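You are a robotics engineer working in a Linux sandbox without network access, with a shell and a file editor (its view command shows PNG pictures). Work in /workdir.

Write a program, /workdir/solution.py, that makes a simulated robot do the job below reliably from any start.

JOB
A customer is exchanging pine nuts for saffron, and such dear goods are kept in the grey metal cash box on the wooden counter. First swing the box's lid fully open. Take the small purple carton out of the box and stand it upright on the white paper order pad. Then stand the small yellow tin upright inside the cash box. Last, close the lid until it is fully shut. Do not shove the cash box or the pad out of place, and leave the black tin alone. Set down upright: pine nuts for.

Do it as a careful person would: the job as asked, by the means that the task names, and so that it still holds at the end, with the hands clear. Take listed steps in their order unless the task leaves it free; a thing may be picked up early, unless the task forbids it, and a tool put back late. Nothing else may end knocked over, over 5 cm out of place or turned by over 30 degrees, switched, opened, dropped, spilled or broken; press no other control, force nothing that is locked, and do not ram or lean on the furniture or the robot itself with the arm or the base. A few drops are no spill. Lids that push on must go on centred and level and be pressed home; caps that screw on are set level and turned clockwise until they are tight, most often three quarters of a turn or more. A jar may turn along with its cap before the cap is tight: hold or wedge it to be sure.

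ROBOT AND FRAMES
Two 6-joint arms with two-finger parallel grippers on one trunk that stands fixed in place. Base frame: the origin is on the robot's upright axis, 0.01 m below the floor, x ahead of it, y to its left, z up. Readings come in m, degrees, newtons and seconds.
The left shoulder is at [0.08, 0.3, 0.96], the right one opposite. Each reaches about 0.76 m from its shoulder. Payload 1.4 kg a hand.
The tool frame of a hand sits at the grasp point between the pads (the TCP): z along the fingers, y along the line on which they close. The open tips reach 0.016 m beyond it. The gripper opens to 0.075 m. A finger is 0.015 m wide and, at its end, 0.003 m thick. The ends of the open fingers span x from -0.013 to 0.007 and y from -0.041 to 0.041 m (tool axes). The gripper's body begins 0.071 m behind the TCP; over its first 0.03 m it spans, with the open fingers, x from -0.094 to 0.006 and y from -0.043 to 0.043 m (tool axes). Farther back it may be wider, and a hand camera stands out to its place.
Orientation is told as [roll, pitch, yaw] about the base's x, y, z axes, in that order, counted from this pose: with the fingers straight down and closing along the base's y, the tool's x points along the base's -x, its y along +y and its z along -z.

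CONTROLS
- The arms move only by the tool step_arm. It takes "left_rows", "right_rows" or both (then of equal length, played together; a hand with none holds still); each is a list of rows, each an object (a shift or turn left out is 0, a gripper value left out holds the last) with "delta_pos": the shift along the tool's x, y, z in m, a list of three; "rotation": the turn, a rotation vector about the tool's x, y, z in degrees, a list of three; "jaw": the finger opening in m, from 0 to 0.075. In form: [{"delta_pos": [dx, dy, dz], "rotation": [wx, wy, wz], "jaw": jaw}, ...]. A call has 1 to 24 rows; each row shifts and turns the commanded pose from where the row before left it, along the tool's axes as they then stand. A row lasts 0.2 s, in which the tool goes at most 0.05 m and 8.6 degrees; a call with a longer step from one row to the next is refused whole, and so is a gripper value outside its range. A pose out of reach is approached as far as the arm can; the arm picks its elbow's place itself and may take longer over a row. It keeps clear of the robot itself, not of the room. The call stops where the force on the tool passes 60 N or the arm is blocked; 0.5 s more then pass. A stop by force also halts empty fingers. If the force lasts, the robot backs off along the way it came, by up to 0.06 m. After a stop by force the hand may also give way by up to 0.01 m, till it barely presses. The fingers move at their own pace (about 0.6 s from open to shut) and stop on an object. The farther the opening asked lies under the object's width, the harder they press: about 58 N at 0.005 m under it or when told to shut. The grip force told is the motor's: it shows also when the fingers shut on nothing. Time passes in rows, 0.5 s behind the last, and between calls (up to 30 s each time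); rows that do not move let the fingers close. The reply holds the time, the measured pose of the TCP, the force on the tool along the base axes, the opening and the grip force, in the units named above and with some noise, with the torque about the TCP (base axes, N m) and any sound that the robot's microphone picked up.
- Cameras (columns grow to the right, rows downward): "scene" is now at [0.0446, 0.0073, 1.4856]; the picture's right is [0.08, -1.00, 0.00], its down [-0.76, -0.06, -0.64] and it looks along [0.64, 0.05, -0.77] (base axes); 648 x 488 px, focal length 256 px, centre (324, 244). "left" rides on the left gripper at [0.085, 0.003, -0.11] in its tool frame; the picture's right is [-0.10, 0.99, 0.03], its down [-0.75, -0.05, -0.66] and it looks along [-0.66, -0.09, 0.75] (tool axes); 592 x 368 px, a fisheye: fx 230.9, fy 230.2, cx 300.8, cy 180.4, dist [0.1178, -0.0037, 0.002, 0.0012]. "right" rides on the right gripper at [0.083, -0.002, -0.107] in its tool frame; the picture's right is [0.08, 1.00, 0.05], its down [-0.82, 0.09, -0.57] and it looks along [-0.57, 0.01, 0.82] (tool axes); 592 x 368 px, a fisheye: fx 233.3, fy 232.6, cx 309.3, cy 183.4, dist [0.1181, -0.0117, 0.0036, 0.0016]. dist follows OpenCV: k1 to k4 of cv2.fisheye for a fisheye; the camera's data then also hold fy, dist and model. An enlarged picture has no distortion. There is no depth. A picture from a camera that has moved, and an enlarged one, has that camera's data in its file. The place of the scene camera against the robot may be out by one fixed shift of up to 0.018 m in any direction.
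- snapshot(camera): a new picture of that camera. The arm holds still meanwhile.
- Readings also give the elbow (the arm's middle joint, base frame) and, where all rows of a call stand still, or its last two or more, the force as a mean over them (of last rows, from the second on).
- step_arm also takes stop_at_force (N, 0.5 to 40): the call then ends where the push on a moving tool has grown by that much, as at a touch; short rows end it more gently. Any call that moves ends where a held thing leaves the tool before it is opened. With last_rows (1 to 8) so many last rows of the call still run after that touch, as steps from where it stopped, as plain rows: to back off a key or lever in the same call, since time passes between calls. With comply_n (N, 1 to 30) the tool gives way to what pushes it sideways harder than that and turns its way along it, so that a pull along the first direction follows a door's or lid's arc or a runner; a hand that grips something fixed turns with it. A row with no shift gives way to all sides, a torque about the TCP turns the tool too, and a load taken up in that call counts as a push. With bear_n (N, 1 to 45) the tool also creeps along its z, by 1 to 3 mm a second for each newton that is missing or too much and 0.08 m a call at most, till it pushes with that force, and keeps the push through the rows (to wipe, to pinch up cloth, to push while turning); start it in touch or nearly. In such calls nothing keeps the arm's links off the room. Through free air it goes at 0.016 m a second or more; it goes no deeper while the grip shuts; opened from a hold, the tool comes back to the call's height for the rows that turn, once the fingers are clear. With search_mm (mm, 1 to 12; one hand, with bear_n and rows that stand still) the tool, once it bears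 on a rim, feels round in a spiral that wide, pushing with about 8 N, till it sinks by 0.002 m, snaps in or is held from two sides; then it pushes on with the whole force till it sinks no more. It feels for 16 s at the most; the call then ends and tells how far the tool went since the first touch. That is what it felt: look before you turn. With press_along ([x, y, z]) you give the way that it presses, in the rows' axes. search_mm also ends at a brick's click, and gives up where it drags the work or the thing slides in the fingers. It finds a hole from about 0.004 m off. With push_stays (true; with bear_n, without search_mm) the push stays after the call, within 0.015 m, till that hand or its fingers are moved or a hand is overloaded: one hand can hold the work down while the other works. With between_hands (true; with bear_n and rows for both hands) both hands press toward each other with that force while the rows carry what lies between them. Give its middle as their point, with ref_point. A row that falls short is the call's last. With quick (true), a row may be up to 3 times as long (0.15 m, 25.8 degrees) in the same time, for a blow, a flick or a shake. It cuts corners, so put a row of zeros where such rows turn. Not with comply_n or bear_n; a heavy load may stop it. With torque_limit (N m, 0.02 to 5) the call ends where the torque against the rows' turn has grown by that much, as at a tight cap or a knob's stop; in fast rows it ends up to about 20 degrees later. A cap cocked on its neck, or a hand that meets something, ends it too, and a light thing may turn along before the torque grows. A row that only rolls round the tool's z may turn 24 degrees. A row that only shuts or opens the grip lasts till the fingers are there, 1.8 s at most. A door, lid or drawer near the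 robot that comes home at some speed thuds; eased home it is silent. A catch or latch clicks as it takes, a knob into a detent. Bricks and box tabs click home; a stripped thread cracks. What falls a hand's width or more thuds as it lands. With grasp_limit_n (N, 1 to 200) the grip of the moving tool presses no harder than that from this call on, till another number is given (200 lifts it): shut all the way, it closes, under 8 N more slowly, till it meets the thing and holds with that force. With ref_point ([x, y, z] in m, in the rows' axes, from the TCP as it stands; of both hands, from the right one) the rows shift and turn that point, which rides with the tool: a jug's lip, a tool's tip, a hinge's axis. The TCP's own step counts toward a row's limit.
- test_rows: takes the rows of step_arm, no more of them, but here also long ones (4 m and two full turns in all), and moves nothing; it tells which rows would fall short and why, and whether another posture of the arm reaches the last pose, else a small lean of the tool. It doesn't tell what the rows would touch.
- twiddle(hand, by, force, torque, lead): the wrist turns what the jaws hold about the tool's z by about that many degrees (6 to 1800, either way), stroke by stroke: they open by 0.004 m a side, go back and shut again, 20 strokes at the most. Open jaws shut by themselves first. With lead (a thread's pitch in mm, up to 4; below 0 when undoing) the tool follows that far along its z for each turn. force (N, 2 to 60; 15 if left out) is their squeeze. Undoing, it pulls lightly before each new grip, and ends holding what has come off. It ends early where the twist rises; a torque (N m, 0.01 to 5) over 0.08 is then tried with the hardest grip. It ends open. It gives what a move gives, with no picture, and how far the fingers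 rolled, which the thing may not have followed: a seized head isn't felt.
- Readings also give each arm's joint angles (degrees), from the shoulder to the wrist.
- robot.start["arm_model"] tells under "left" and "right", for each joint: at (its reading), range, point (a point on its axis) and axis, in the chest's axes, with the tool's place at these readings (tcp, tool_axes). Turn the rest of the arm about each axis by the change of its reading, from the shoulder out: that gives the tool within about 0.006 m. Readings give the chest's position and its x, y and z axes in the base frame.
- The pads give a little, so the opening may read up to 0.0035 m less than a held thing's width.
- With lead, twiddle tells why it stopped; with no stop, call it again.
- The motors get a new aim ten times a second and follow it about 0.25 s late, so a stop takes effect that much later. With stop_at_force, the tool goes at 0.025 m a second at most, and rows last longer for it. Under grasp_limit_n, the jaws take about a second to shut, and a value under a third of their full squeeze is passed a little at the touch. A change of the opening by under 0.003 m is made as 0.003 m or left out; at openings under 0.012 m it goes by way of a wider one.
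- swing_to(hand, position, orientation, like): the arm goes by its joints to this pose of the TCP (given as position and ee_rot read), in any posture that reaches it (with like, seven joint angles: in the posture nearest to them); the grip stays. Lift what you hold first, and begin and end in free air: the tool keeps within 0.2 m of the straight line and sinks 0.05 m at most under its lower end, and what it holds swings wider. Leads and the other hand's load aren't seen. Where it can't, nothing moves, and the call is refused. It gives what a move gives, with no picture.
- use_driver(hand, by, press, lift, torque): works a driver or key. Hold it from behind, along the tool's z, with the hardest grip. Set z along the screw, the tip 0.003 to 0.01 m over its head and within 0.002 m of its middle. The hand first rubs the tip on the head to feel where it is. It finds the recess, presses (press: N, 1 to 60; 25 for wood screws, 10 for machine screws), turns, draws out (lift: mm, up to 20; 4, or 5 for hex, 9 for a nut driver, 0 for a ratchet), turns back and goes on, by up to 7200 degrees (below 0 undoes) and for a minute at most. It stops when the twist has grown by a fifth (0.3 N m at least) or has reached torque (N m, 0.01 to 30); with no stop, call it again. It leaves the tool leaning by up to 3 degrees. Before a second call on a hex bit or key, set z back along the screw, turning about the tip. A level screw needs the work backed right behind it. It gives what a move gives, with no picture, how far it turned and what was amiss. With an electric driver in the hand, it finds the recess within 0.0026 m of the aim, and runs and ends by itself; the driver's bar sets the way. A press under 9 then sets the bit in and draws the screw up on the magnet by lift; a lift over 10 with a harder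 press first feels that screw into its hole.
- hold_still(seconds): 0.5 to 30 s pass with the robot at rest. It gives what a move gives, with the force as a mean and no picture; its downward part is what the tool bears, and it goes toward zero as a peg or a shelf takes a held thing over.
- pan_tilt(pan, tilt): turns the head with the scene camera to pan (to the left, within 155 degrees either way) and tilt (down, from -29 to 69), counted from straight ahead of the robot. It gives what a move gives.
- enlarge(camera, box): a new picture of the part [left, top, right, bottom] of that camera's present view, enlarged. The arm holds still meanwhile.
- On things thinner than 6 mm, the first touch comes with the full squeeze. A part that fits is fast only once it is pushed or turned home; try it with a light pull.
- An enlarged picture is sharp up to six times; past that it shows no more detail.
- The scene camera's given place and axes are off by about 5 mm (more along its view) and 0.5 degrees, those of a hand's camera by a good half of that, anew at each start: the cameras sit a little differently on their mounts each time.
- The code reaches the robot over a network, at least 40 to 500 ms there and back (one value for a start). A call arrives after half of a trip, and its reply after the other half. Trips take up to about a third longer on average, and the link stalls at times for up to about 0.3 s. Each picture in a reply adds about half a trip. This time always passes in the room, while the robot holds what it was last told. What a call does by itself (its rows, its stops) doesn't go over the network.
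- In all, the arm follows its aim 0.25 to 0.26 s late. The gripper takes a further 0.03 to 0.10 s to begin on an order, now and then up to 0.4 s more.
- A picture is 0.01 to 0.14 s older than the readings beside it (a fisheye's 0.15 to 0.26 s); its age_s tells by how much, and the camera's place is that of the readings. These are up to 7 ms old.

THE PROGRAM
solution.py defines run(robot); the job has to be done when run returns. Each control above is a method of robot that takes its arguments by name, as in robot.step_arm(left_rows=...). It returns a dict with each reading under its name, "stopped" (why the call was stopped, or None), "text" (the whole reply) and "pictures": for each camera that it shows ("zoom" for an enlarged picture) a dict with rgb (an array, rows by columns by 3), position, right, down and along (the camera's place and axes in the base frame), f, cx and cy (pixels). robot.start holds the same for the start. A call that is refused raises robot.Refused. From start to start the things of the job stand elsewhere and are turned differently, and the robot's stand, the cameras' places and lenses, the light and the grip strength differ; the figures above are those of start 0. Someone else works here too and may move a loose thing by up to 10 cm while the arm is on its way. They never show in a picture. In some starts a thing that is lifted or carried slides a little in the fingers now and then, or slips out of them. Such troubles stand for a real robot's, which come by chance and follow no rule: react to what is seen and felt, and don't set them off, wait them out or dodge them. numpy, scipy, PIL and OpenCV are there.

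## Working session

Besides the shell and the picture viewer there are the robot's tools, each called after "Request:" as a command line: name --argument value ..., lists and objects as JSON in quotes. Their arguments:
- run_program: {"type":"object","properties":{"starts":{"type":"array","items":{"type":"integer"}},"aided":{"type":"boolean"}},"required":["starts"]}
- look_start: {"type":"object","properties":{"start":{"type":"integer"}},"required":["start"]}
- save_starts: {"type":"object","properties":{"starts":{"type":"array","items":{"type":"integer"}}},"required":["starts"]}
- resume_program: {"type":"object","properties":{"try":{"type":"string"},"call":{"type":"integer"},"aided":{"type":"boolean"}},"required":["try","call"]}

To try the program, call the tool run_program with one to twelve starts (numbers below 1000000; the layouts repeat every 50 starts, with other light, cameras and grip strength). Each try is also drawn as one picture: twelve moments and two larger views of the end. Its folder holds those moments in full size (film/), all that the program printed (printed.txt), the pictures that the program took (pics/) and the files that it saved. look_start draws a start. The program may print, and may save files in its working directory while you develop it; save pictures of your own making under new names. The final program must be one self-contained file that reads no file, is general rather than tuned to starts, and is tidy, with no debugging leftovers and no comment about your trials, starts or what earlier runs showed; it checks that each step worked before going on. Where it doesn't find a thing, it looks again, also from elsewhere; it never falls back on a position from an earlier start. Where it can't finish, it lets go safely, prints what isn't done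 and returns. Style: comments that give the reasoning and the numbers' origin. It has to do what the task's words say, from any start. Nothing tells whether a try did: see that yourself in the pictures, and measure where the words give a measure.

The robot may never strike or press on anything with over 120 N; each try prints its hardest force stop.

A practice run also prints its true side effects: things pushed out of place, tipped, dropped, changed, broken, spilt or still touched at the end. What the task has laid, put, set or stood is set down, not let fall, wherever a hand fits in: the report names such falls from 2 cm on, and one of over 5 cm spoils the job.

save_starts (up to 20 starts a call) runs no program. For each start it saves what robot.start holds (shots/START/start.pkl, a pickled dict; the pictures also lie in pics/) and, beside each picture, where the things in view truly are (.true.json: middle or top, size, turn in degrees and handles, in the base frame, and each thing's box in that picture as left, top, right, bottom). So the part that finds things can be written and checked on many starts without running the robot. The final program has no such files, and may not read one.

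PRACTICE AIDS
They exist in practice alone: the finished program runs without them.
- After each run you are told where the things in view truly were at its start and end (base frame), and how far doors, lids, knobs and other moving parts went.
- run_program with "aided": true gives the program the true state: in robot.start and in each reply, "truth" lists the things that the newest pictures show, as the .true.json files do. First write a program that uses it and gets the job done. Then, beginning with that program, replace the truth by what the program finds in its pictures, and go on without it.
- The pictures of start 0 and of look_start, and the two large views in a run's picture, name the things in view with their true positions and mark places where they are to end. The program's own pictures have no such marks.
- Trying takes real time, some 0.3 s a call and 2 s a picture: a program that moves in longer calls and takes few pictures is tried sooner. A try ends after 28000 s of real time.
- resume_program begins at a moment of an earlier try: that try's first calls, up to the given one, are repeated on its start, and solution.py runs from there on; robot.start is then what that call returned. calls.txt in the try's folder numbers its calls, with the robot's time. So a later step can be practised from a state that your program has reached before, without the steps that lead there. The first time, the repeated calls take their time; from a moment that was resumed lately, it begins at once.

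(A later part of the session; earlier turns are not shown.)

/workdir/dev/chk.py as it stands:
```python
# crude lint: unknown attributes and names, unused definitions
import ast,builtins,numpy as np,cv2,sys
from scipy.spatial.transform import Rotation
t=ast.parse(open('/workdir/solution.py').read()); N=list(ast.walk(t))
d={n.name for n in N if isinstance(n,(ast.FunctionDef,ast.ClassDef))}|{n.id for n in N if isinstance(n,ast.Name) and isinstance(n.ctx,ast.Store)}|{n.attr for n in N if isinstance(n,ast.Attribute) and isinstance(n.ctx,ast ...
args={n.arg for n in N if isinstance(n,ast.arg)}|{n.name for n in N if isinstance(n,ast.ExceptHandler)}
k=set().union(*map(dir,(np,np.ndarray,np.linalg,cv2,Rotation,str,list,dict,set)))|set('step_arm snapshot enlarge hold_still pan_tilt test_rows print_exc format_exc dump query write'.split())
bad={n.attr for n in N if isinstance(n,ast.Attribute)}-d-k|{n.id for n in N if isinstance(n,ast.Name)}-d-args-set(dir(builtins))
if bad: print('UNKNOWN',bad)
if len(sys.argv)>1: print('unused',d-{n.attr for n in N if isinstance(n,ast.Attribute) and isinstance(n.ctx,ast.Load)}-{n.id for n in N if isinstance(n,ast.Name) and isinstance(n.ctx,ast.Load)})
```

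```bash
cd /workdir && ls && wc -l src/* && cat src/a_base.py src/e_lid.py
```

```text
dev
pics
runs
shots
solution.py
src
start0
   57 src/a_base.py
  317 src/b_see.py
  197 src/c_arm.py
   51 src/d_head.py
  238 src/e_lid.py
  227 src/f_carry.py
   88 src/g_job.py
 1175 total
from collections import namedtuple
from itertools import product

import cv2
import numpy as np
from scipy.ndimage import gaussian_filter1d, map_coordinates
from scipy.optimize import least_squares
from scipy.spatial.transform import Rotation

UP = np.array([0.0, 0.0, 1.0])
COUNTER = 0.90              # a shop counter's usual height; each hand corrects it by sight and touch


class Failure(Exception):
    """A step that cannot be finished."""


# ---------------------------------------------------------------- geometry

def unit(vector):
    vector = np.asarray(vector, float)
    return vector / np.linalg.norm(vector)


def rotvec(matrix):
    return Rotation.from_matrix(matrix).as_rotvec(degrees=True)


def from_rotvec(degrees):
    return cv2.Rodrigues(np.radians(degrees))[0]


def turn(axis, degrees):
    return from_rotvec(unit(axis) * degrees)


def level(heading):
    """The level unit vector with this heading (degrees left of straight ahead)."""
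    return np.array([np.cos(np.radians(heading)), np.sin(np.radians(heading)), 0])


def heading_of(vector):
    return np.degrees(np.arctan2(vector[1], vector[0]))


def wrap(degrees, period=360):
    return (degrees + period / 2) % period - period / 2


def ramp(values, zero, one):
    return np.clip((values - zero) / (one - zero), 0, 1)


def grid(xs, ys, zs):
    return np.array(list(product(xs, ys, zs)), float)


# ---------------------------------------------------------------- the lid

class Lid:
    """One hand's work on the lid, with one finger above the other and the camera toward the other arm.

    The lid's catch holds more than the box weighs, and the shut box offers
    nothing to hold it down by. So the lower finger flicks the lip upward: the
    box's inertia opens the catch, and the lid comes to lie on the finger.
    """

    RIM = 0.170             # from the hinge to the lid's front wall
    DEPTH = 0.029           # from the lid's rim to the inside of its top
    # From gentle to brisk: the stroke (m), the wrist's turn and the angle to which this throws the lid.
    FLICKS = ((0.10, 10, 25), (0.125, 10, 30), (0.149, 12, 38), (0.149, 25, 42))

    def __init__(self, arms, head, box):
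        self.arms, self.head = arms, head
        # The box as the head sees it, and as the working arm's own readings place it.
        self.seen = self.box = box
        self.ahead = level(box.heading)
        self.arm, self.skew = arms[0], 0
        self.nudge = 0.0

    def directions(self, angle):
        """Along the lid away from the hinge, and the way in which it opens."""
        swing = turn(level(self.box.heading + 90), angle)
        return swing @ -self.ahead, swing @ UP

    def rim(self, angle, inward=0.0):
        return self.box.at(Box.HINGE) + (self.RIM * self.box.scale - inward) * self.directions(angle)[0]

    def hand(self, point, tilt=80, deep=0.0, opening=OPEN):
        """The pose that has the lower fingertip so deep beyond the point."""
        outward = self.arm.outward
        axes = hand_axes(self.box.heading + self.skew, tilt, -90 * outward)
        return point - axes @ [0, outward * opening / 2, TIP - deep], axes

    def stretched(self, point, tilt, *fingers):
        """The same with the wrist lowered as far as the reach demands."""
        while tilt < 103 and self.arm.joints(*self.hand(point, tilt, *fingers))[2] < Arm.LOWEST[2] + 6:
            tilt += 1
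        position, axes = self.hand(point, tilt, *fingers)
        return self.arm.reachable(position, axes, 3), axes

    def before(self, height, gap=0.0):
        """In front of the shut box; heights count from the lid's rim."""
        return self.hand(self.rim(0) - gap * self.ahead + height * UP)

    def bearing(self, angle, pose, inward=0.0):
        """The aim that bears the lid's weight, 2.3 N at the rim and none at 75 degrees, where it balances."""
        outward, opening = self.directions(angle)
        return self.arm.pushing(*pose, 2.3 * np.cos(np.radians(angle + 15)) * opening - inward * outward)

    def lifting(self, angle, forward=0.0):
        """The lip lies on the fingertip. From 35 degrees on, a growing push slides the finger in under the rim."""
        point = self.rim(angle) + 0.008 * UP + forward * self.ahead
        return self.bearing(angle, self.stretched(point, np.interp(angle, (40, 70), (80, 65))),
                            np.interp(angle, (35, 70), (0.7, 4)))

    def hooking(self, angle, deep, pull=0.0, below=0.0, opening=OPEN):
        """The lower finger lies so deep under the lid's front wall, flat from 80 degrees on, and pulls it outward."""
        tilt = np.interp(angle, (0, 30, 62, 80, Box.STOP), (53, 82, 100, 100, 80))
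        return self.bearing(angle, self.stretched(self.rim(angle, 0.003 + below), tilt, deep, opening), -pull)

    def has_room(self, tin):
        """Choose the arm and the way it comes to the lock; False if the tin stands in that way."""
        def room():
            return min(hand_gap(tin.points(), *self.before(-0.035, gap), OPEN) for gap in (0, 0.025, 0.05)) > 0.02

        def ease(choice):
            self.arm, self.skew = choice
            slack = self.arm.slack([self.before(-0.04, 0.06), self.before(0.07, 0.06), self.lifting(40),
                                    self.hooking(62, 0.02, 3), self.hooking(3, -0.04)])
            bend = abs(self.arm.joints(*self.before(0))[4])
            position, axes = self.stretched(self.rim(Box.STOP), 80, 0.02)
            short = max((self.hand(self.rim(Box.STOP), 103, 0.02)[0] - position) @ self.ahead, 0)
            return (4 * min(slack, 8) - 0.5 * max(bend, 25) - abs(self.skew) - 30 * axes[2, 2] - 2000 * short
                    + 12 * room())

        self.arm, self.skew = max(product(self.arms, (-15, -8, 0, 8, 15)), key=ease)
        say("lid plan", self.arm.side, self.skew, room())
        return room()

    def sight_lock(self, reach):
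        """How far to the side and upward of its place the hand's camera sees the lock, or None."""
        view, lock = self.arm.look(), self.box.lock()
        score, seen = lock.best_shift(view, Lock.colour(view), np.array([level(lock.heading + 90), UP]), reach)
        note("lock", view, seen, score)
        say("lock shift", (seen.foot - lock.foot) * 1000, score)
        return seen.foot - lock.foot if score > Lock.least_score else None

    def aim_at_lock(self, reach):
        shift = self.sight_lock(reach)
        if shift is not None:
            self.box = self.box.moved(shift)

    def touch_wall(self, gap):
        """Creep up to the box. It slides at less force than the arm feels, but the head sees it move by 0.6 mm."""
        arm, wall = self.arm, self.before(-0.022)[0]
        arm.move(*self.before(-0.022, gap))
        edge = self.head.rear_edge(self.seen)
        for _ in range(round((gap + 0.05) / 0.004)):
            arm.shift(0.004 * self.ahead)
            nudge = np.correlate(self.head.rear_edge(self.seen), edge, "full").argmax() - len(edge) + 1
            if nudge >= 3:
                say("touched", nudge * 0.2, (arm.position - wall) * 1000)
                self.box = self.box.moved((arm.position - wall) @ self.ahead * self.ahead)
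                self.nudge += 0.0002 * nudge
                return
        raise Failure("the finger does not meet the cash box")

    def get_under_lip(self):
        """Put the fingertip against the wall, as low as the hand's body clears the counter."""
        arm = self.arm
        arm.travel(*self.before(0.07, 0.05), jaw=OPEN)
        arm.move(*self.before(-0.005, 0.05))
        self.aim_at_lock(0.05)
        for gap in (0.04, 0.015, 0.015):
            self.touch_wall(gap)
            touch, lead = arm.position, (arm.aim - arm.position) @ self.ahead
            arm.move(*self.before(-0.03, 0.025), step=0.01)
            # With the distance known the sighting gives the true height: was it the wall, not the lip?
            self.aim_at_lock(0.024)
            say("touch height", (touch - self.before(0)[0])[2])
            if -0.036 < (touch - self.before(0)[0])[2] < -0.006:
                break
        start = self.before(-0.035)[0]
        arm.move(start - 0.02 * self.ahead, step=0.01)
        arm.settle(start, 0.002, UP[None])
        say("before ready", lead * 1000)
        arm.shift((0.019 + lead) * self.ahead, step=0.005)
        say("ready", (arm.position - start) * 1000)

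    def flick(self, stroke, pitch, angle):
        """False if the catch held, so that the whole box rose and had to be set down again."""
        arm = self.arm
        top = arm.aim + stroke * UP + 0.005 * self.ahead, turn(level(self.box.heading + 90), pitch) @ arm.aim_axes
        # The lip draws back as it rises, and the lagging hand has to be sent well after it.
        arm.follow([top, self.lifting(angle, 0.012)], step=0.15, quick=True)
        say("FLICK", stroke, pitch, (arm.position - arm.aim) * 1000)
        for forward in (0.008, -0.002):
            arm.move(*self.lifting(angle, forward))
            shift = self.sight_lock(0.05)
            if shift is not None and shift[2] < 0.045:
                return True
        arm.follow([self.lifting(lower) for lower in np.linspace(angle, 0, 8)], step=0.008)
        arm.move(*self.before(-0.015, 0.003), step=0.008)
        return False

    def swing_up(self, start):
        """Lead the lid right to its stop; falling there, it could throw the box over.

        The finger's friction brakes it. A pinch this deep would jam and lever the box about.
        """
        arm, deep = self.arm, self.DEPTH * self.box.scale
        arm.follow([self.lifting(angle, 0.004) for angle in np.linspace(start + 4, 66, 8)], step=0.01)
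        say("under", (arm.position - arm.aim) * 1000)
        arm.move(*self.hooking(60, deep, below=0.015), step=0.01)
        say("inside", (arm.position - arm.aim) * 1000)
        for angles in ((62, 65), (71, 74), (78, 82), (86, 89), (92, 95), (98, 101), (104,)):
            arm.follow([self.hooking(angle, deep, 2.5) for angle in angles], step=0.005)
            say("arc", angles[-1], (arm.position - arm.aim) * 1000)
        arm.move(*self.hooking(Box.STOP - 2, deep, below=0.025), step=0.005)
        say("let go")

    def withdraw(self):
        arm = self.arm
        backs = [(arm.aim - back * arm.aim_axes[:, 2], arm.aim_axes) for back in (0.015, 0.03, 0.045, 0.06)]
        arm.follow([(arm.aim, arm.aim_axes), *(pose for pose in backs if arm.slack([pose]) > 0)], step=0.015)
        arm.park()

    def open(self, strength):
        """One try; True if the head then sees the lid standing open."""
        lock = self.head.lock_of(self.seen)
        stroke, pitch, angle = self.FLICKS[strength]
        self.get_under_lip()
        self.arm.heard = ""
        if self.flick(stroke, pitch, angle) and "click" not in self.arm.heard:
            self.swing_up(angle)
        self.withdraw()
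        pushed = self.head.lock_of(self.seen) - lock
        say("pushed", pushed * 1000)
        self.seen = self.seen.moved(pushed)
        self.box = self.box.moved(pushed - self.nudge * self.ahead)
        return self.head.sees_lid_up(self.seen)

    def pinch(self, deep):
        """Take the open lid by its front wall; the lower finger goes first, so that it lies flat."""
        arm = self.arm
        arm.travel(*self.hooking(Box.STOP, -0.05, below=0.025), jaw=OPEN)
        arm.move(*self.hooking(Box.STOP, deep, below=0.025), step=0.008)
        for opening in (OPEN, 0.055, 0.035, 0.02):
            arm.move(*self.hooking(Box.STOP, deep, 1, opening=opening), jaw=opening, step=0.008, grasp_limit_n=20)
        arm.set_jaws(0)
        say("pinched", arm.width, (arm.position - arm.aim) * 1000)
        return arm.width > 0.001

    def let_down(self, deep):
        """Draw the lid past its balance, let it ride down on the lower finger and slip that out."""
        arm = self.arm
        for angles in ((103, 101), (98, 95), (91, 87), range(82, 59, -5)):
            arm.follow([self.hooking(angle, deep, 0.5, opening=0.012) for angle in angles], step=0.004, jaw=0)
            say("pull", angles[-1], arm.width, (arm.position - arm.aim) * 1000)
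        for opening in (0.035, 0.055, OPEN):
            arm.move(*self.hooking(58, deep, opening=opening), jaw=opening, step=0.008)
        arm.follow([self.hooking(angle, 0.017) for angle in range(54, 3, -5)], step=0.01)
        say("low")
        arm.move(*self.hooking(2, -0.04), step=0.004)
        say("out", arm.heard)
        arm.park()

    def press(self):
        """Push on the lid's front until the aim lies 4 cm under it, which takes 5 to 10 N."""
        arm = self.arm
        spot = self.box.at((-0.06, 0, Box.size[2]))
        axes = hand_axes(arm.bearing_of(spot), 50)
        arm.travel(arm.reachable(spot + 0.06 * UP, axes), axes, jaw=0.03)
        arm.follow([(arm.reachable(spot + height * UP, axes), axes) for height in (0.02, -0.04)], step=0.01)
        say("pressed")
        arm.move(arm.reachable(spot + 0.07 * UP, axes))
        arm.park()

    def close(self):
        arm = self.arm
        for deep in (0.024, 0.032, 0.04, 0.05):
            arm.heard = ""
            if self.pinch(deep):
                self.let_down(deep)
            else:
                arm.set_jaws(OPEN)
                self.withdraw()
            if not self.head.sees_lid_up(self.seen):
                if "click" not in arm.heard:
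                    self.press()
                return
        raise Failure("the lid does not come down")
```

```bash
cd /workdir && cat src/c_arm.py src/g_job.py dev/dbg.py dev/build.sh
```

```text
# ---------------------------------------------------------------- arms

OPEN = 0.075                # widest opening of the jaws
TIP = 0.016                 # the fingertips lie this far beyond the TCP
HAND_DOWN = np.diag([-1.0, 1.0, -1.0])


def hand_axes(heading, tilt, roll=0):
    """Tool axes with the fingers raised by tilt from straight down toward heading.

    With no roll the jaws close level and the camera hangs under the hand; with
    a roll of 90 degrees either way one finger lies above the other.
    """
    return turn(UP, heading) @ turn([0, 1, 0], -tilt) @ HAND_DOWN @ turn(UP, roll)


def hand_gap(points, position, axes, opening):
    """How far a hand stays from the points; the parts behind the fingers count 1 cm larger than they are."""
    local = (points - position) @ axes
    x, y, back = local[:, 0], abs(local[:, 1]), -local[:, 2]
    half_width = np.interp(back, (-TIP, 0.02, 0.07, 0.11, 0.14), (0.003, 0.011, 0.035, 0.035, 0.02)) + opening / 2
    bulge = np.interp(back, (-TIP, 0.02, 0.06), (0.013, 0.035, 0.104))
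    body = np.max([-TIP - back, back - 0.28, y - half_width, x - 0.007, -x - bulge], axis=0)
    camera = np.linalg.norm([x - np.clip(x, 0, 0.085), y, back - 0.115], axis=0) - 0.03
    return min(body.min(), camera.min())


class Arm:
    """One arm: its kinematics, the pose it was told (aim) and the pose it reads."""

    # Lengths and joint ranges as robot.start["arm_model"] gives them. The elbow
    # is straight at 13.75 degrees and is kept 5 degrees short of that.
    SHOULDER, UPPER, FORE, WRIST, KINK = 0.02, 0.264, 0.2522, 0.074, 13.75
    TOOL = np.array([0.044, 0.0, 0.1663])
    LOWEST = np.array([-100, -60, 19, -88, -88, -118])
    HIGHEST = np.array([100, 100, 175, 88, 88, 118])
    # N m per radian: the motors' torque against the joints' lag behind the aim.
    STIFFNESS = np.array([80, 80, 80, 10, 10, 10])

    def __init__(self, robot, side):
        self.robot, self.side = robot, side
        self.outward = 1 if side == "left" else -1
        self.base = np.array([0.06, 0.3 * self.outward, 0.96])
        self.home = np.array([*(self.base + [0.22, 0.13 * self.outward, 0.16]), 30 * self.outward, 30])
        self.heard = ""
        # Where this arm finds things, less where the head camera sees them.
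        self.offset = self.doubted_offset = np.zeros(3)
        self.read(robot.start)
        self.aim, self.aim_axes = self.position, self.axes

    def read(self, reply):
        self.position = np.array(reply[f"{self.side}_position"])
        self.axes = Rotation.from_euler("xyz", reply[f"{self.side}_ee_rot"], degrees=True).as_matrix() @ HAND_DOWN
        self.width = reply[f"{self.side}_width"]
        self.heard += "".join(line for line in reply["text"].splitlines() if line.startswith("heard"))

    def joints(self, position, axes):
        """The joint angles for a pose of the TCP; the elbow loses a degree for each mm out of reach."""
        wrist = position - axes @ self.TOOL - self.base
        out, across = level(heading_of(wrist)), level(heading_of(wrist) + 90)
        thumb, fingers = axes[:, 0], axes[:, 2]
        link = unit(fingers - (fingers @ across) * across)
        square = np.cross(across, link)
        far, high = (wrist - self.WRIST * link) @ out - self.SHOULDER, wrist[2] - self.WRIST * link[2]
        stretch = (far ** 2 + high ** 2 - self.UPPER ** 2 - self.FORE ** 2) / (2 * self.UPPER * self.FORE)
        bend = np.arccos(max(stretch, -1)) if stretch < 1 else 2.25 * (1 - stretch)
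        shoulder = heading_of((high, far)) - heading_of((self.UPPER + self.FORE * np.cos(bend),
                                                         self.FORE * np.sin(bend)))
        elbow = np.degrees(bend) + self.KINK
        return np.array([heading_of(wrist), shoulder, elbow,
                         heading_of((link[2], link @ out)) % 360 - shoulder - elbow,
                         np.degrees(np.arcsin(fingers @ across)),
                         heading_of((square @ thumb, np.cross(square, thumb) @ fingers))])

    def pose(self, joints):
        """The pose of the TCP at these joint angles."""
        out, across = level(joints[0]), level(joints[0] + 90)
        upper, fore, link = (turn(across, angle) @ UP for angle in np.cumsum(joints[1:4]) - [0, self.KINK, 0])
        square = np.cross(across, link)
        fingers = turn(square, -joints[4]) @ link
        thumb = turn(fingers, joints[5]) @ square
        axes = np.column_stack([thumb, np.cross(fingers, thumb), fingers])
        wrist = self.base + self.SHOULDER * out + self.UPPER * upper + self.FORE * fore + self.WRIST * link
        return wrist + axes @ self.TOOL, axes

    def bearing_of(self, point):
        return heading_of(point - self.base)

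    def slack(self, poses):
        """How many degrees the joints stay from their limits in all of the poses."""
        joints = np.array([self.joints(*pose) for pose in poses])
        return np.minimum(joints - self.LOWEST, self.HIGHEST - joints).min()

    def pushing(self, position, axes, force):
        """The aim at which the soft joints exert a force while the hand stays in this pose."""
        joints = self.joints(position, axes)
        levers = np.array([self.pose(joints + step)[0] - self.pose(joints)[0] for step in 0.01 * np.eye(6)])
        return self.pose(joints + np.degrees(levers @ force / np.radians(0.01) / self.STIFFNESS))

    def follow(self, poses, step=0.03, jaw=None, **options):
        """Lead the aim through the poses, step metres a row. False if the robot stopped the move."""
        poses = [(self.reachable(position, axes, 0), axes) for position, axes in poses]
        if self.slack(poses) < -1.5:
            say("range", np.array([self.joints(*pose) for pose in poses]))
            raise Failure(f"the {self.side} arm cannot reach that far")
        rows, longest_turn = [], 25.5 if options.get("quick") else 8
        for position, axes in poses:
            start, start_axes = self.aim, self.aim_axes
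            whole_turn = rotvec(start_axes.T @ axes)
            count = int(max(np.linalg.norm(position - start) / step, np.linalg.norm(whole_turn) / longest_turn)) + 1
            for done in range(count):
                now = start_axes @ from_rotvec(whole_turn * done / count)
                rows.append({"delta_pos": ((position - start) @ now / count).tolist(),
                             "rotation": (whole_turn / count).tolist(),
                             **({} if jaw is None else {"jaw": float(jaw)})})
            self.aim, self.aim_axes = position, axes
        for first in range(0, len(rows), 24):
            reply = self.robot.step_arm(**{f"{self.side}_rows": rows[first:first + 24]}, **options)
            self.read(reply)
            if reply["stopped"]:
                self.aim, self.aim_axes = self.position, self.axes
                return False
        return True

    def move(self, position, axes=None, **options):
        return self.follow([(position, self.aim_axes if axes is None else axes)], **options)

    def shift(self, by, **options):
        return self.move(self.aim + by, **options)

    def set_jaws(self, opening, **options):
        return self.move(self.aim, jaw=opening, **options)

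    def settle(self, position, tolerance, along):
        """Work off the joints' friction until the hand reads the position along some directions."""
        for _ in range(10):
            miss = along.T @ along @ (position - self.position)
            distance = np.linalg.norm(miss)
            if distance < tolerance or (self.aim - self.position) @ miss > 0.016 * distance:
                break
            self.shift(unit(miss) * np.clip(distance, 1.8 * tolerance, 0.006))

    def reachable(self, position, axes, spare=2):
        """The position, drawn toward the shoulder until the elbow has some degrees to spare."""
        while self.joints(position, axes)[2] < self.LOWEST[2] + spare:
            position = position - 0.001 * level(self.bearing_of(position))
        return position

    def lower(self, target, steer=0.0):
        """Creep down to the target's height; False if the hand is held up before.

        The force reading drowns in the joints' friction, but the position is
        steady to 0.1 mm: at a touch the hand stays behind its aim, and 8 mm of
        that press with 1 to 2 N.
        """
        top, lags = self.position[2], [self.position[2] - self.aim[2]]
        while self.position[2] > target[2] + 0.002:
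            step = np.clip(steer * (target - self.position), -0.004, 0.004) * [1, 1, 0] - 0.004 * UP
            stuck = self.position[2] > top - 0.003 and self.aim[2] > top - 0.008
            moved = self.move(self.reachable(self.aim + step, self.aim_axes))
            # At first the joints stick, until the aim leads by some mm.
            lags = [*([] if stuck else lags), self.position[2] - self.aim[2]]
            if not moved or lags[-1] - min(lags[-6:]) > 0.012:
                say("held up", np.array(lags) * 1000)
                return False
        say("lowered", np.array(lags) * 1000)
        return True

    def travel(self, position, axes, **options):
        """Go to a pose through free air, by the joints, never lower than the lower end."""
        start, end = self.joints(self.aim, self.aim_axes), self.joints(position, axes)
        floor = min(self.aim[2], position[2])
        poses = [self.pose(joints) for joints in np.linspace(start, end, int(abs(end - start).max() / 6) + 2)[1:]]
        done = self.follow([(np.maximum(point, [-9, -9, floor]), turned) for point, turned in poses], **options)
        # Friction accounts for 1 cm at most. Beyond that the robot has cut the move short and
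        # taken the pose it reached as its aim.
        if np.linalg.norm(self.aim - self.position) > 0.02:
            self.aim, self.aim_axes = self.position, self.axes
            return False
        return done

    def park(self):
        """Rise clear of the counter and swing out of the head camera's sight."""
        position = self.home[:3]
        if self.aim[2] < position[2] - 0.06:
            heading = heading_of(self.aim - self.base)
            risen = self.aim - 0.02 * level(heading) + (position[2] - 0.04 - self.aim[2]) * UP
            # High up the wrist cannot keep the fingers pointing down.
            self.move(risen, self.aim_axes if self.slack([(risen, self.aim_axes)]) > 0 else hand_axes(heading, 30))
        self.travel(position, hand_axes(*self.home[3:]), step=0.045)

    def look(self):
        # A hand camera's picture is up to 0.26 s older than its pose: let the arm come to rest.
        self.read(self.robot.hold_still(seconds=0.5))
        return View(self.robot.snapshot(camera=self.side)["pictures"][self.side])


# ---------------------------------------------------------------- the job

class Job:
    def __init__(self, robot):
        self.head, self.left, self.right = Head(robot), Arm(robot, "left"), Arm(robot, "right")
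        self.arms = self.left, self.right
        self.lid = self.pad = None
        self.lid_is_up = False

    def find(self, kind):
        """Look for a thing with the head, then with the head turned, then with each hand."""
        for direction in ((), (12, 56), (-28, 44)):
            self.head.look(*direction)
            if thing := self.head.find(kind):
                return thing
        for arm in self.arms:
            arm.travel(arm.base + [0.3, -0.05 * arm.outward, 0.2], hand_axes(-35 * arm.outward, 35))
            thing = search(arm.look(), kind)
            arm.park()
            if thing:
                return thing
        raise Failure(f"the {kind.name} is nowhere to be seen")

    def bring(self, kind, goals, arrived):
        """Carry a thing, in several legs if need be, until the head camera sees that it has arrived."""
        box = self.lid.seen
        for _ in range(10):
            thing = self.find(kind)
            if arrived(thing):
                return
            other = self.head.find(Tin if kind is Carton else Carton)
            solids = [box.opened() if self.lid_is_up else box.points(), *([other.points()] if other else [])]
            room = Room(self.head.view, box, solids, [self.pad.points(), thing.points()])
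            stops = [*room.free_spots, *(box.at(grid((-0.01, -0.03), (-0.04, -0.065), [0.004])) if kind is Carton else [])]
            cost, take, put = room.plan(self.arms, thing, goals(room, thing), stops)
            say("plan", room.info, cost, take and (take.arm.side, float(take.width)), take and take.stance * [100, 100, 100, 1, 1], put and put.stance * [100, 100, 100, 1, 1])
            if cost > 150:
                raise Failure(f"no hand can bring the {kind.name} to its place")
            Errand(room, thing, take, put).do()
        raise Failure(f"the {kind.name} does not get to its place")

    def open_lid(self):
        self.right.park()
        self.left.park()
        self.pad = self.find(Pad)
        strength = 1

        def aside(room, tin):
            box = self.lid.seen
            spots = [spot for spot in room.free_spots if (spot - box.foot) @ level(box.heading - 90) > 0.14]
            return sorted(spots, key=lambda spot: np.linalg.norm(spot - tin.foot))[:5]

        for _ in range(7):
            self.lid = Lid(self.arms, self.head, self.find(Box))
            self.bring(Tin, aside, self.lid.has_room)
            self.lid_is_up = self.lid.open(strength)
            if self.lid_is_up:
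                # The touch has shown how far the head misjudges distances; that holds for both arms.
                for arm in self.arms:
                    arm.offset = (self.lid.box.foot - self.lid.seen.foot) @ self.lid.ahead * self.lid.ahead
                return
            # A click means that the lid came up but jumped off the finger.
            strength = np.clip(strength + (-1 if "click" in self.lid.arm.heard else 1), 0, len(Lid.FLICKS) - 1)
        raise Failure("the lid does not come up")

    def take_carton_out(self):
        pad = self.pad
        nearer = -level(self.right.bearing_of(pad.foot))
        self.bring(Carton, lambda *_: [pad.foot + pad.height * UP + by * nearer for by in (0, 0.012, 0.024)],
                   lambda carton: pad.covers(carton.foot, 0.015))

    def put_tin_in(self):
        box = self.lid.seen
        self.bring(Tin, lambda *_: box.at(grid((-0.005, -0.025), (0, -0.03, -0.06), [0.004])),
                   lambda tin: box.covers(tin.foot, 0.015))

    def close_lid(self):
        self.lid.close()


def run(robot):
    job = Job(robot)
    steps = [("open the lid", job.open_lid), ("stand the carton on the pad", job.take_carton_out),
             ("stand the tin in the box", job.put_tin_in), ("shut the lid", job.close_lid)]
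    for number, (_, step) in enumerate(steps):
        step()




import pickle as _pk, traceback as _tb
np.set_printoptions(precision=3, suppress=True, linewidth=200)
_OUT, _T, _N, _LOG = [], {}, [0], []
def _state():
    l, b = _T.get('cash box lid'), _T.get('cash box')
    if not l or not b: return ''
    _T.setdefault('_b0', b); d = (np.array(b['centre']) - _T['_b0']['centre']) * 1000
    s = f"lid {l['now']} box {d[0]:.0f},{d[1]:.0f} y{b['yaw'] - _T['_b0']['yaw']:.0f} t{b['tilt']}"
    for n in ('saffron carton', 'pine nut tin'):
        if n in _T:
            t = _T[n]; k = (t['centre'], t['tilt'], t['yaw'])
            if _T.get('_' + n) != k: s += f" {n.split()[-1]} {t['centre']} t{t['tilt']} y{t['yaw']:.0f}"
            _T['_' + n] = k
    return s
def say(*a):
    _LOG.append(f'#{_N[0]} ' + ' '.join(str(np.round(x, 3 if abs(x).max() < 2 else 1)) if isinstance(x, np.ndarray) else f'{x:.4g}' if isinstance(x, float) else str(x) for x in a) + ' || ' + _state())
def note(tag, view, thing, score):
    _OUT.append(dict(tag=tag, picture=view.picture, grey=view.grey, n=_N[0], truth=dict(_T), thing=thing and (type(thing).__name__, thing.foot, thing.heading, thing.scale)))
    if thing: say('see', tag, thing.foot, float(thing.heading), float(thing.scale), 'score', float(score))
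class _Wrap:
    def __init__(s, robot): s.robot, s.start, s.Refused = robot, robot.start, robot.Refused; s.take(robot.start)
    def take(s, r): _T.update({t['name']: t for t in r.get('truth', []) if 'centre' in t})
    def __getattr__(s, name):
        def f(**kw):
            r = getattr(s.robot, name)(**kw); _N[0] += 1; s.take(r)
            h = [l for l in r['text'].splitlines() if l.startswith('heard')]
            if r.get('stopped') or h: say('!!', r.get('stopped'), h)
            return r
        return f
_run = run
def run(robot):
    try: _run(_Wrap(robot))
    except Exception as e: print(repr(e)); _LOG.append(_tb.format_exc())
    finally:
        say('end'); _pk.dump(_OUT, open('out.pkl', 'wb')); open('log.txt', 'w').write('\n'.join(_LOG) + '\n')
cd /workdir; cat src/[a-z]_*.py $1 dev/dbg.py > solution.py; python dev/chk.py
```

```bash
cd /workdir && cat src/b_see.py src/d_head.py
```

```text
# ---------------------------------------------------------------- pictures

def densest(samples, start, width):
    """The densest spot of a cloud of samples near start (mean shift)."""
    spot = np.array(start, float)
    for factor in (3, 2, 2, 1, 1, 1, 1):
        weight = np.exp(-0.5 * (((samples - spot) / (factor * width)) ** 2).sum(1)) + 1e-30
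        spot = weight @ samples / weight.sum()
    return spot


class View:
    """A picture with its camera and with colours that the light does not change.

    red = ln(R/G) and yellow = ln(G/B) are counted from the picture's commonest
    tint, which is the grey of wall, box and robot. On that scale the wood lies
    near (0.24, 0.30), the tin's label near (0.16, 0.6) and the carton near
    (0.43, -0.4).
    """

    def __init__(self, picture, whole=None):
        self.picture = picture
        self.eye = np.array(picture["position"], float)
        self.axes = np.column_stack([picture[name] for name in ("right", "down", "along")])
        # The offset of 6 grey levels keeps the grain of dark parts from looking coloured.
        log = np.log(cv2.GaussianBlur(picture["rgb"].astype(np.float32), (0, 0), 0.7) + 6)
        tint = log[..., :2] - log[..., 1:]
        self.grey = whole.grey if whole else densest(tint[::3, ::3][log[::3, ::3, 1] > 3], (0, 0), 0.04)
        self.red, self.yellow = np.moveaxis(tint - self.grey, 2, 0)
        self.wood = ramp(np.minimum(self.red / 0.24, self.yellow / 0.30), 0.15, 0.75)
        wooden = self.wood >= 0.8 * self.wood.max()
        self.wood_tint = whole.wood_tint if whole else densest(tint[wooden][::9] - self.grey, (0.24, 0.30), 0.04)
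        self.light = log.mean(2) - np.percentile(log.mean(2)[wooden], 60)

    def pixels(self, points):
        camera = self.picture
        x, y, z = np.moveaxis((points - self.eye) @ self.axes, -1, 0)
        if camera.get("model") == "fisheye":
            radius = np.hypot(x, y) + 1e-12
            angle = np.arctan2(radius, z)
            scale = angle * np.polyval([*camera["dist"][::-1], 1], angle ** 2) / radius
        else:
            scale = 1 / np.maximum(z, 1e-3)
        return camera["cx"] + camera["f"] * x * scale, camera["cy"] + camera.get("fy", camera["f"]) * y * scale

    def sample(self, image, points, outside=0.0):
        columns, rows = self.pixels(points)
        return map_coordinates(image, [rows, columns], order=1, cval=outside)


class Screen:
    """The plane through a point that faces an eye; outlines are compared on it, in metres."""

    def __init__(self, eye, point):
        self.eye, self.point = eye, point
        self.distance = np.linalg.norm(point - eye)
        self.normal = unit(point - eye)
        across = unit(np.cross(self.normal, UP))
        self.axes = np.array([across, np.cross(across, self.normal)])

    def flat(self, points):
        rays = points - self.eye
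        return rays @ self.axes.T * (self.distance / (rays @ self.normal))[..., None]

    def solid(self, flat):
        return self.point + flat @ self.axes

    def hull(self, points):
        flat = self.flat(points)
        return flat[cv2.convexHull(flat.astype(np.float32), returnPoints=False)[:, 0]]


def along_outline(polygon, count):
    """Evenly spaced points on a counter-clockwise polygon, and the outward normals there."""
    sides = np.roll(polygon, -1, 0) - polygon
    lengths = np.linalg.norm(sides, axis=1) + 1e-12
    ends = np.cumsum(lengths)
    at = (np.arange(count) + 0.5) / count * ends[-1]
    side = np.searchsorted(ends, at)
    forward = sides[side] / lengths[side, None]
    points = polygon[side] + forward * (at - ends[side] + lengths[side])[:, None]
    return points, forward[:, ::-1] * [1, -1]


def beyond_outline(polygon, points):
    """Signed distance of points from a counter-clockwise polygon (outside is positive)."""
    sides = np.roll(polygon, -1, 0) - polygon
    offsets = points[:, None] - polygon
    share = np.clip((offsets * sides).sum(2) / ((sides ** 2).sum(1) + 1e-18), 0, 1)
    gaps = np.linalg.norm(offsets - share[..., None] * sides, axis=2)
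    outward = np.sign(offsets[..., 0] * sides[:, 1] - offsets[..., 1] * sides[:, 0])
    return (gaps * outward)[np.arange(len(points)), gaps.argmin(1)]


def rounded_rectangle(half_x, half_y, radius, height):
    angles = np.radians([corner + step for corner in (0, 90, 180, 270) for step in (1, 30, 60, 89)])
    cos, sin = np.cos(angles), np.sin(angles)
    return np.column_stack([np.sign(cos) * (half_x - radius) + radius * cos,
                            np.sign(sin) * (half_y - radius) + radius * sin,
                            np.full(len(angles), height)])


# ---------------------------------------------------------------- things

class Thing:
    """An upright thing: the middle of its foot, its heading and its size against the usual one.

    A kind of thing gives its shape and its colour. The usual sizes only start
    the fit; place, heading and size all come from the pictures.
    """

    headings = (0,)
    least_score = 0.4

    def __init__(self, foot, heading=0.0, scale=1.0):
        self.foot, self.heading, self.scale = np.array(foot, float), heading, scale

    def moved(self, shift):
        return type(self)(self.foot + shift, self.heading, self.scale)

    def at(self, local):
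        """A point of the usual-size shape in the base frame."""
        return self.foot + self.scale * np.asarray(local) @ turn(UP, self.heading).T

    def covers(self, points, margin=0.0):
        """Whether the points lie over the thing's footprint, by at least the margin."""
        local = (points - self.foot) @ turn(UP, self.heading)
        return bool((abs(local[..., :2]) < np.multiply(self.size[:2], self.scale / 2) - margin).all())

    @property
    def height(self):
        return self.size[2] * self.scale

    @property
    def middle(self):
        return self.foot + UP * self.height / 2

    def points(self):
        return self.at(grid(np.linspace(-0.5, 0.5, 3), np.linspace(-0.5, 0.5, 5), (0, 0.5, 1)) * self.size)

    def outline(self, screen):
        return screen.hull(self.points())

    def doubt(self, view):
        """What speaks against a match, beyond its colour."""
        return 0.0

    def best_shift(self, view, image, directions, reach):
        """Slide the outline along two directions to where it is fullest of the thing's colour."""
        screen = Screen(view.eye, self.middle)
        rim, normals = along_outline(self.outline(screen), 36)
        step = min(self.size[:2]) / 12
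        centre = rim.mean(0)
        inside, outside = np.vstack([rim - step * normals, (rim[::2] + centre) / 2]), rim + 1.5 * step * normals
        # The upper part counts more, since the box's wall may hide the lower one.
        weights = 1 + (inside[:, 1] - centre[1]) / np.ptp(rim[:, 1])
        steps = np.arange(-(reach // step), reach // step + 1) * step
        shifts = np.stack(np.meshgrid(steps, steps), -1).reshape(-1, 2) @ directions
        scores = (view.sample(image, screen.solid(inside) + shifts[:, None]) @ weights / weights.sum()
                  - view.sample(image, screen.solid(outside) + shifts[:, None]).mean(1))
        return scores.max(), self.moved(shifts[scores.argmax()])

    def edges(self, view, image, reach):
        """Points in space on the rays where the thing's colour ends, near its outline."""
        screen = Screen(view.eye, self.middle)
        rim, normals = along_outline(self.outline(screen), 120)
        offsets = np.linspace(-1.5, 1.5, 61) * reach
        lines = rim[:, None] + offsets[:, None] * normals[:, None]
        profiles = view.sample(image, screen.solid(lines), outside=np.nan)
        seen = ~np.isnan(profiles).any(1)
        profiles = gaussian_filter1d(np.nan_to_num(profiles), 0.7, axis=0, mode="wrap")
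        fall = -gaussian_filter1d(profiles, 2.5, axis=1, order=1, mode="nearest")
        best = (fall * np.exp(-0.5 * (offsets / (1.5 * reach)) ** 2)).argmax(1)
        before = np.arange(len(offsets)) < best[:, None]
        drop = (profiles * before).max(1) - np.where(before, 1, profiles).min(1)
        return screen.solid(lines[np.arange(len(rim)), best][seen & (drop > 0.45)])

    def fitted(self, view, image, freedom):
        """Fit the outline to the colour's edges.

        freedom is how far x, y, z, heading and scale may plausibly be off.
        Returns the fitted thing and the share of its outline that was seen.
        """
        start, freedom = np.array([*self.foot, self.heading, self.scale]), np.array(freedom)
        screen = Screen(view.eye, self.middle)
        noise = max(0.0006, 0.5 * screen.distance / view.picture["f"])

        def varied(change):
            values = start + change * freedom
            return type(self)(values[:3], *values[3:])

        def misfit(change):
            gaps = beyond_outline(varied(change).outline(screen), edges) / noise
            # Stray edges count little (Cauchy), and neighbouring points err together (0.3).
            return np.r_[0.3 * np.sign(gaps) * np.sqrt(np.log1p((gaps / slack) ** 2)) * slack, change]

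        change = np.zeros(5)
        for part in (1, 0.7, 0.4, 0.3):
            reach = max(part * min(self.size[:2]) / 6, 2.5 * noise)
            slack = max(1, reach / noise / 4)
            edges = screen.flat(varied(change).edges(view, image, reach))
            if len(edges) < 15:
                return self, 0.0
            change = least_squares(misfit, change, diff_step=1e-3, max_nfev=15).x
        gaps = beyond_outline(varied(change).outline(screen), edges)
        return varied(change), (abs(gaps) < 3 * noise).sum() / 120


class Box(Thing):
    """The shut cash box. Its own x runs from the lock to the hinge, its y to the left."""

    name = "cash box"
    size = (0.168, 0.250, 0.087)
    headings = range(-45, 46, 5)
    HINGE = np.array([0.0855, 0, 0.055])
    STOP = 105

    def lock(self):
        return Lock(self.at((-0.088, 0, 0.020)), self.heading, self.scale)

    def opened(self):
        """Points on the walls and on the lid at its stop."""
        walls = along_outline(rounded_rectangle(0.082, 0.123, 0.002, 0)[:, :2], 100)[0]
        lid = grid(np.linspace(-0.09, 0.08, 15), np.linspace(-0.127, 0.127, 21), (self.HINGE[2], self.size[2]))
        return self.at([*((x, y, z) for x, y in walls for z in (0, 0.03, self.HINGE[2])),
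                        *(self.HINGE + (lid - self.HINGE) @ turn([0, 1, 0], self.STOP).T)])

    def points(self):
        x, y, z = self.size
        return self.at(np.vstack([rounded_rectangle(x / 2, y / 2, 0.008, 0.012),
                                  rounded_rectangle(x / 2, y / 2, 0.008, z - 0.010),
                                  rounded_rectangle(x / 2 - 0.010, y / 2 - 0.010, 0.008, z)]))

    @staticmethod
    def colour(view):
        return (1 - view.wood) * ramp(view.light, -0.55, -0.25)


class Pad(Thing):
    name = "order pad"
    size = (0.090, 0.127, 0.008)
    headings = range(-90, 90, 10)

    @staticmethod
    def colour(view):
        """White paper, or the red strip that binds it."""
        return np.maximum(ramp(view.light, 0.15, 0.65) * (1 - view.wood), ramp(view.red - view.yellow, 0.2, 0.5))

    def doubt(self, view):
        """Unlike other white or red patches, the pad has wood all round it."""
        ring = along_outline(rounded_rectangle(0.06, 0.08, 0.01, 0)[:, :2], 40)[0]
        return 0.5 * (1 - view.sample(view.wood, self.at(np.pad(ring, ((0, 0), (0, 1))))).mean())


class Carton(Thing):
    name = "purple carton"
    size = (0.035, 0.066, 0.060)
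    headings = range(-90, 90, 15)
    least_score = 0.25
    squeeze = 10

    def holds(self):
        """The headings from which a hand can take it, each with the width between the jaws."""
        return [(self.heading + 90 * quarter, self.size[1 - quarter % 2] * self.scale) for quarter in range(4)]

    @staticmethod
    def colour(view):
        return ramp(np.minimum(view.red, -view.yellow), 0.05, 0.25) * ramp(view.red, 0.95, 0.75)


class Tin(Thing):
    name = "yellow tin"
    size = (0.046, 0.046, 0.0595)
    squeeze = 25

    def holds(self):
        return [(heading, self.size[0] * self.scale) for heading in range(-105, 106, 15)]

    @staticmethod
    def colour(view):
        """Yellower for its redness than the wood, whose own hue changes with the light."""
        hue = np.clip(view.wood_tint[1] / max(view.wood_tint[0], 0.1), 1.15, 1.8)
        return ramp(view.yellow - hue * np.maximum(view.red, 0.08), 0.06, 0.18)

    def outline(self, screen):
        """The near side of the label; the metal top and rims have no colour of their own."""
        radius, towards = self.size[0] * self.scale / 2, screen.eye - self.foot
        spread = np.arccos(min(radius / np.hypot(*towards[:2]), 0.9))
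        angles = np.arctan2(towards[1], towards[0]) + np.linspace(-spread, spread, 15)
        arc = self.foot + radius * np.column_stack([np.cos(angles), np.sin(angles), 0 * angles])
        return screen.flat(np.vstack([arc + 0.07 * self.height * UP, arc[::-1] + 0.93 * self.height * UP]))


class Lock(Thing):
    """The shiny disc in the middle of the box's front wall, just under the lid's lip. It mirrors the wood."""

    size = (0.020, 0.020, 0.020)

    @staticmethod
    def colour(view):
        return ramp(view.red + view.yellow, 0.12, 0.4)

    def points(self):
        radius = self.size[2] / 2
        return self.at(rounded_rectangle(radius, radius, radius, 0)[:, ::-1] + [0, 0, radius])


def search(view, kind):
    """The best match for a kind of thing on the part of the counter that the arms reach, or None."""
    image = kind.colour(view)
    spots = grid(np.arange(0.33, 0.8, 0.12), np.arange(-0.5, 0.35, 0.12), [COUNTER])
    matches = [kind(spot, heading).best_shift(view, image, np.eye(3)[:2], 0.06)
               for spot in spots for heading in kind.headings]
    score, thing = max(matches, key=lambda match: match[0] - match[1].doubt(view))
    return thing if score > kind.least_score else None


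# ---------------------------------------------------------------- the head camera

class Head:
    """The scene camera. It has no depth, so it places things as if the counter were COUNTER high."""

    def __init__(self, robot):
        self.robot = robot
        self.view = None

    def look(self, pan=-8, tilt=50):
        self.robot.pan_tilt(pan=pan, tilt=tilt)
        self.view = View(self.robot.snapshot(camera="scene")["pictures"]["scene"])

    def close_up(self, point, width):
        """An enlarged picture that is so many metres wide at the point."""
        view = self.view
        rows, columns = view.light.shape
        half = np.array([1, rows / columns]) * view.picture["f"] * width / 2 / np.linalg.norm(point - view.eye)
        middle = np.clip(view.pixels(point), half, [columns, rows] - half)
        box = [int(edge) for edge in (*(middle - half), *(middle + half))]
        return View(self.robot.enlarge(camera="scene", box=box)["pictures"]["zoom"], view)

    def find(self, kind):
        """The thing in the present view, or None."""
        thing = search(self.view, kind)
        if thing is None:
            return None
        near = self.close_up(thing.middle, max(kind.size) + 0.25)
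        thing, share = thing.fitted(near, kind.colour(near), (0.02, 0.02, 1e-5, 10, 0.04))
        note(kind.name, near, thing, share)
        return thing if share > 0.25 else None

    def rear_edge(self, box):
        """The change of colour across the shut box's rear edge, in steps of 0.2 mm, where no arm hides it."""
        strip = box.at(grid(np.arange(0.05, 0.13, 0.0002), np.linspace(-0.11, -0.04, 40), [Box.size[2]]))
        view = self.close_up(strip.mean(0), 0.3)
        return gaussian_filter1d(view.sample(Box.colour(view), strip).reshape(-1, 40).mean(1), 4, order=1)

    def sees_lid_up(self, box):
        """The lid rests only shut or at its stop, and there it hides the wood behind the box."""
        self.look()
        strip = box.at(grid(np.linspace(0.11, 0.14, 6), np.linspace(-0.1, -0.03, 12), [Box.size[2]]))
        say("wood behind", self.view.sample(self.view.wood, strip).mean())
        return self.view.sample(self.view.wood, strip).mean() < 0.4

    def lock_of(self, box):
        """Where the lock is; it shows whether the lid is up or down."""
        view = self.close_up(box.lock().middle, 0.3)
        return box.lock().best_shift(view, Lock.colour(view), np.eye(3)[:2], 0.04)[1].foot
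```

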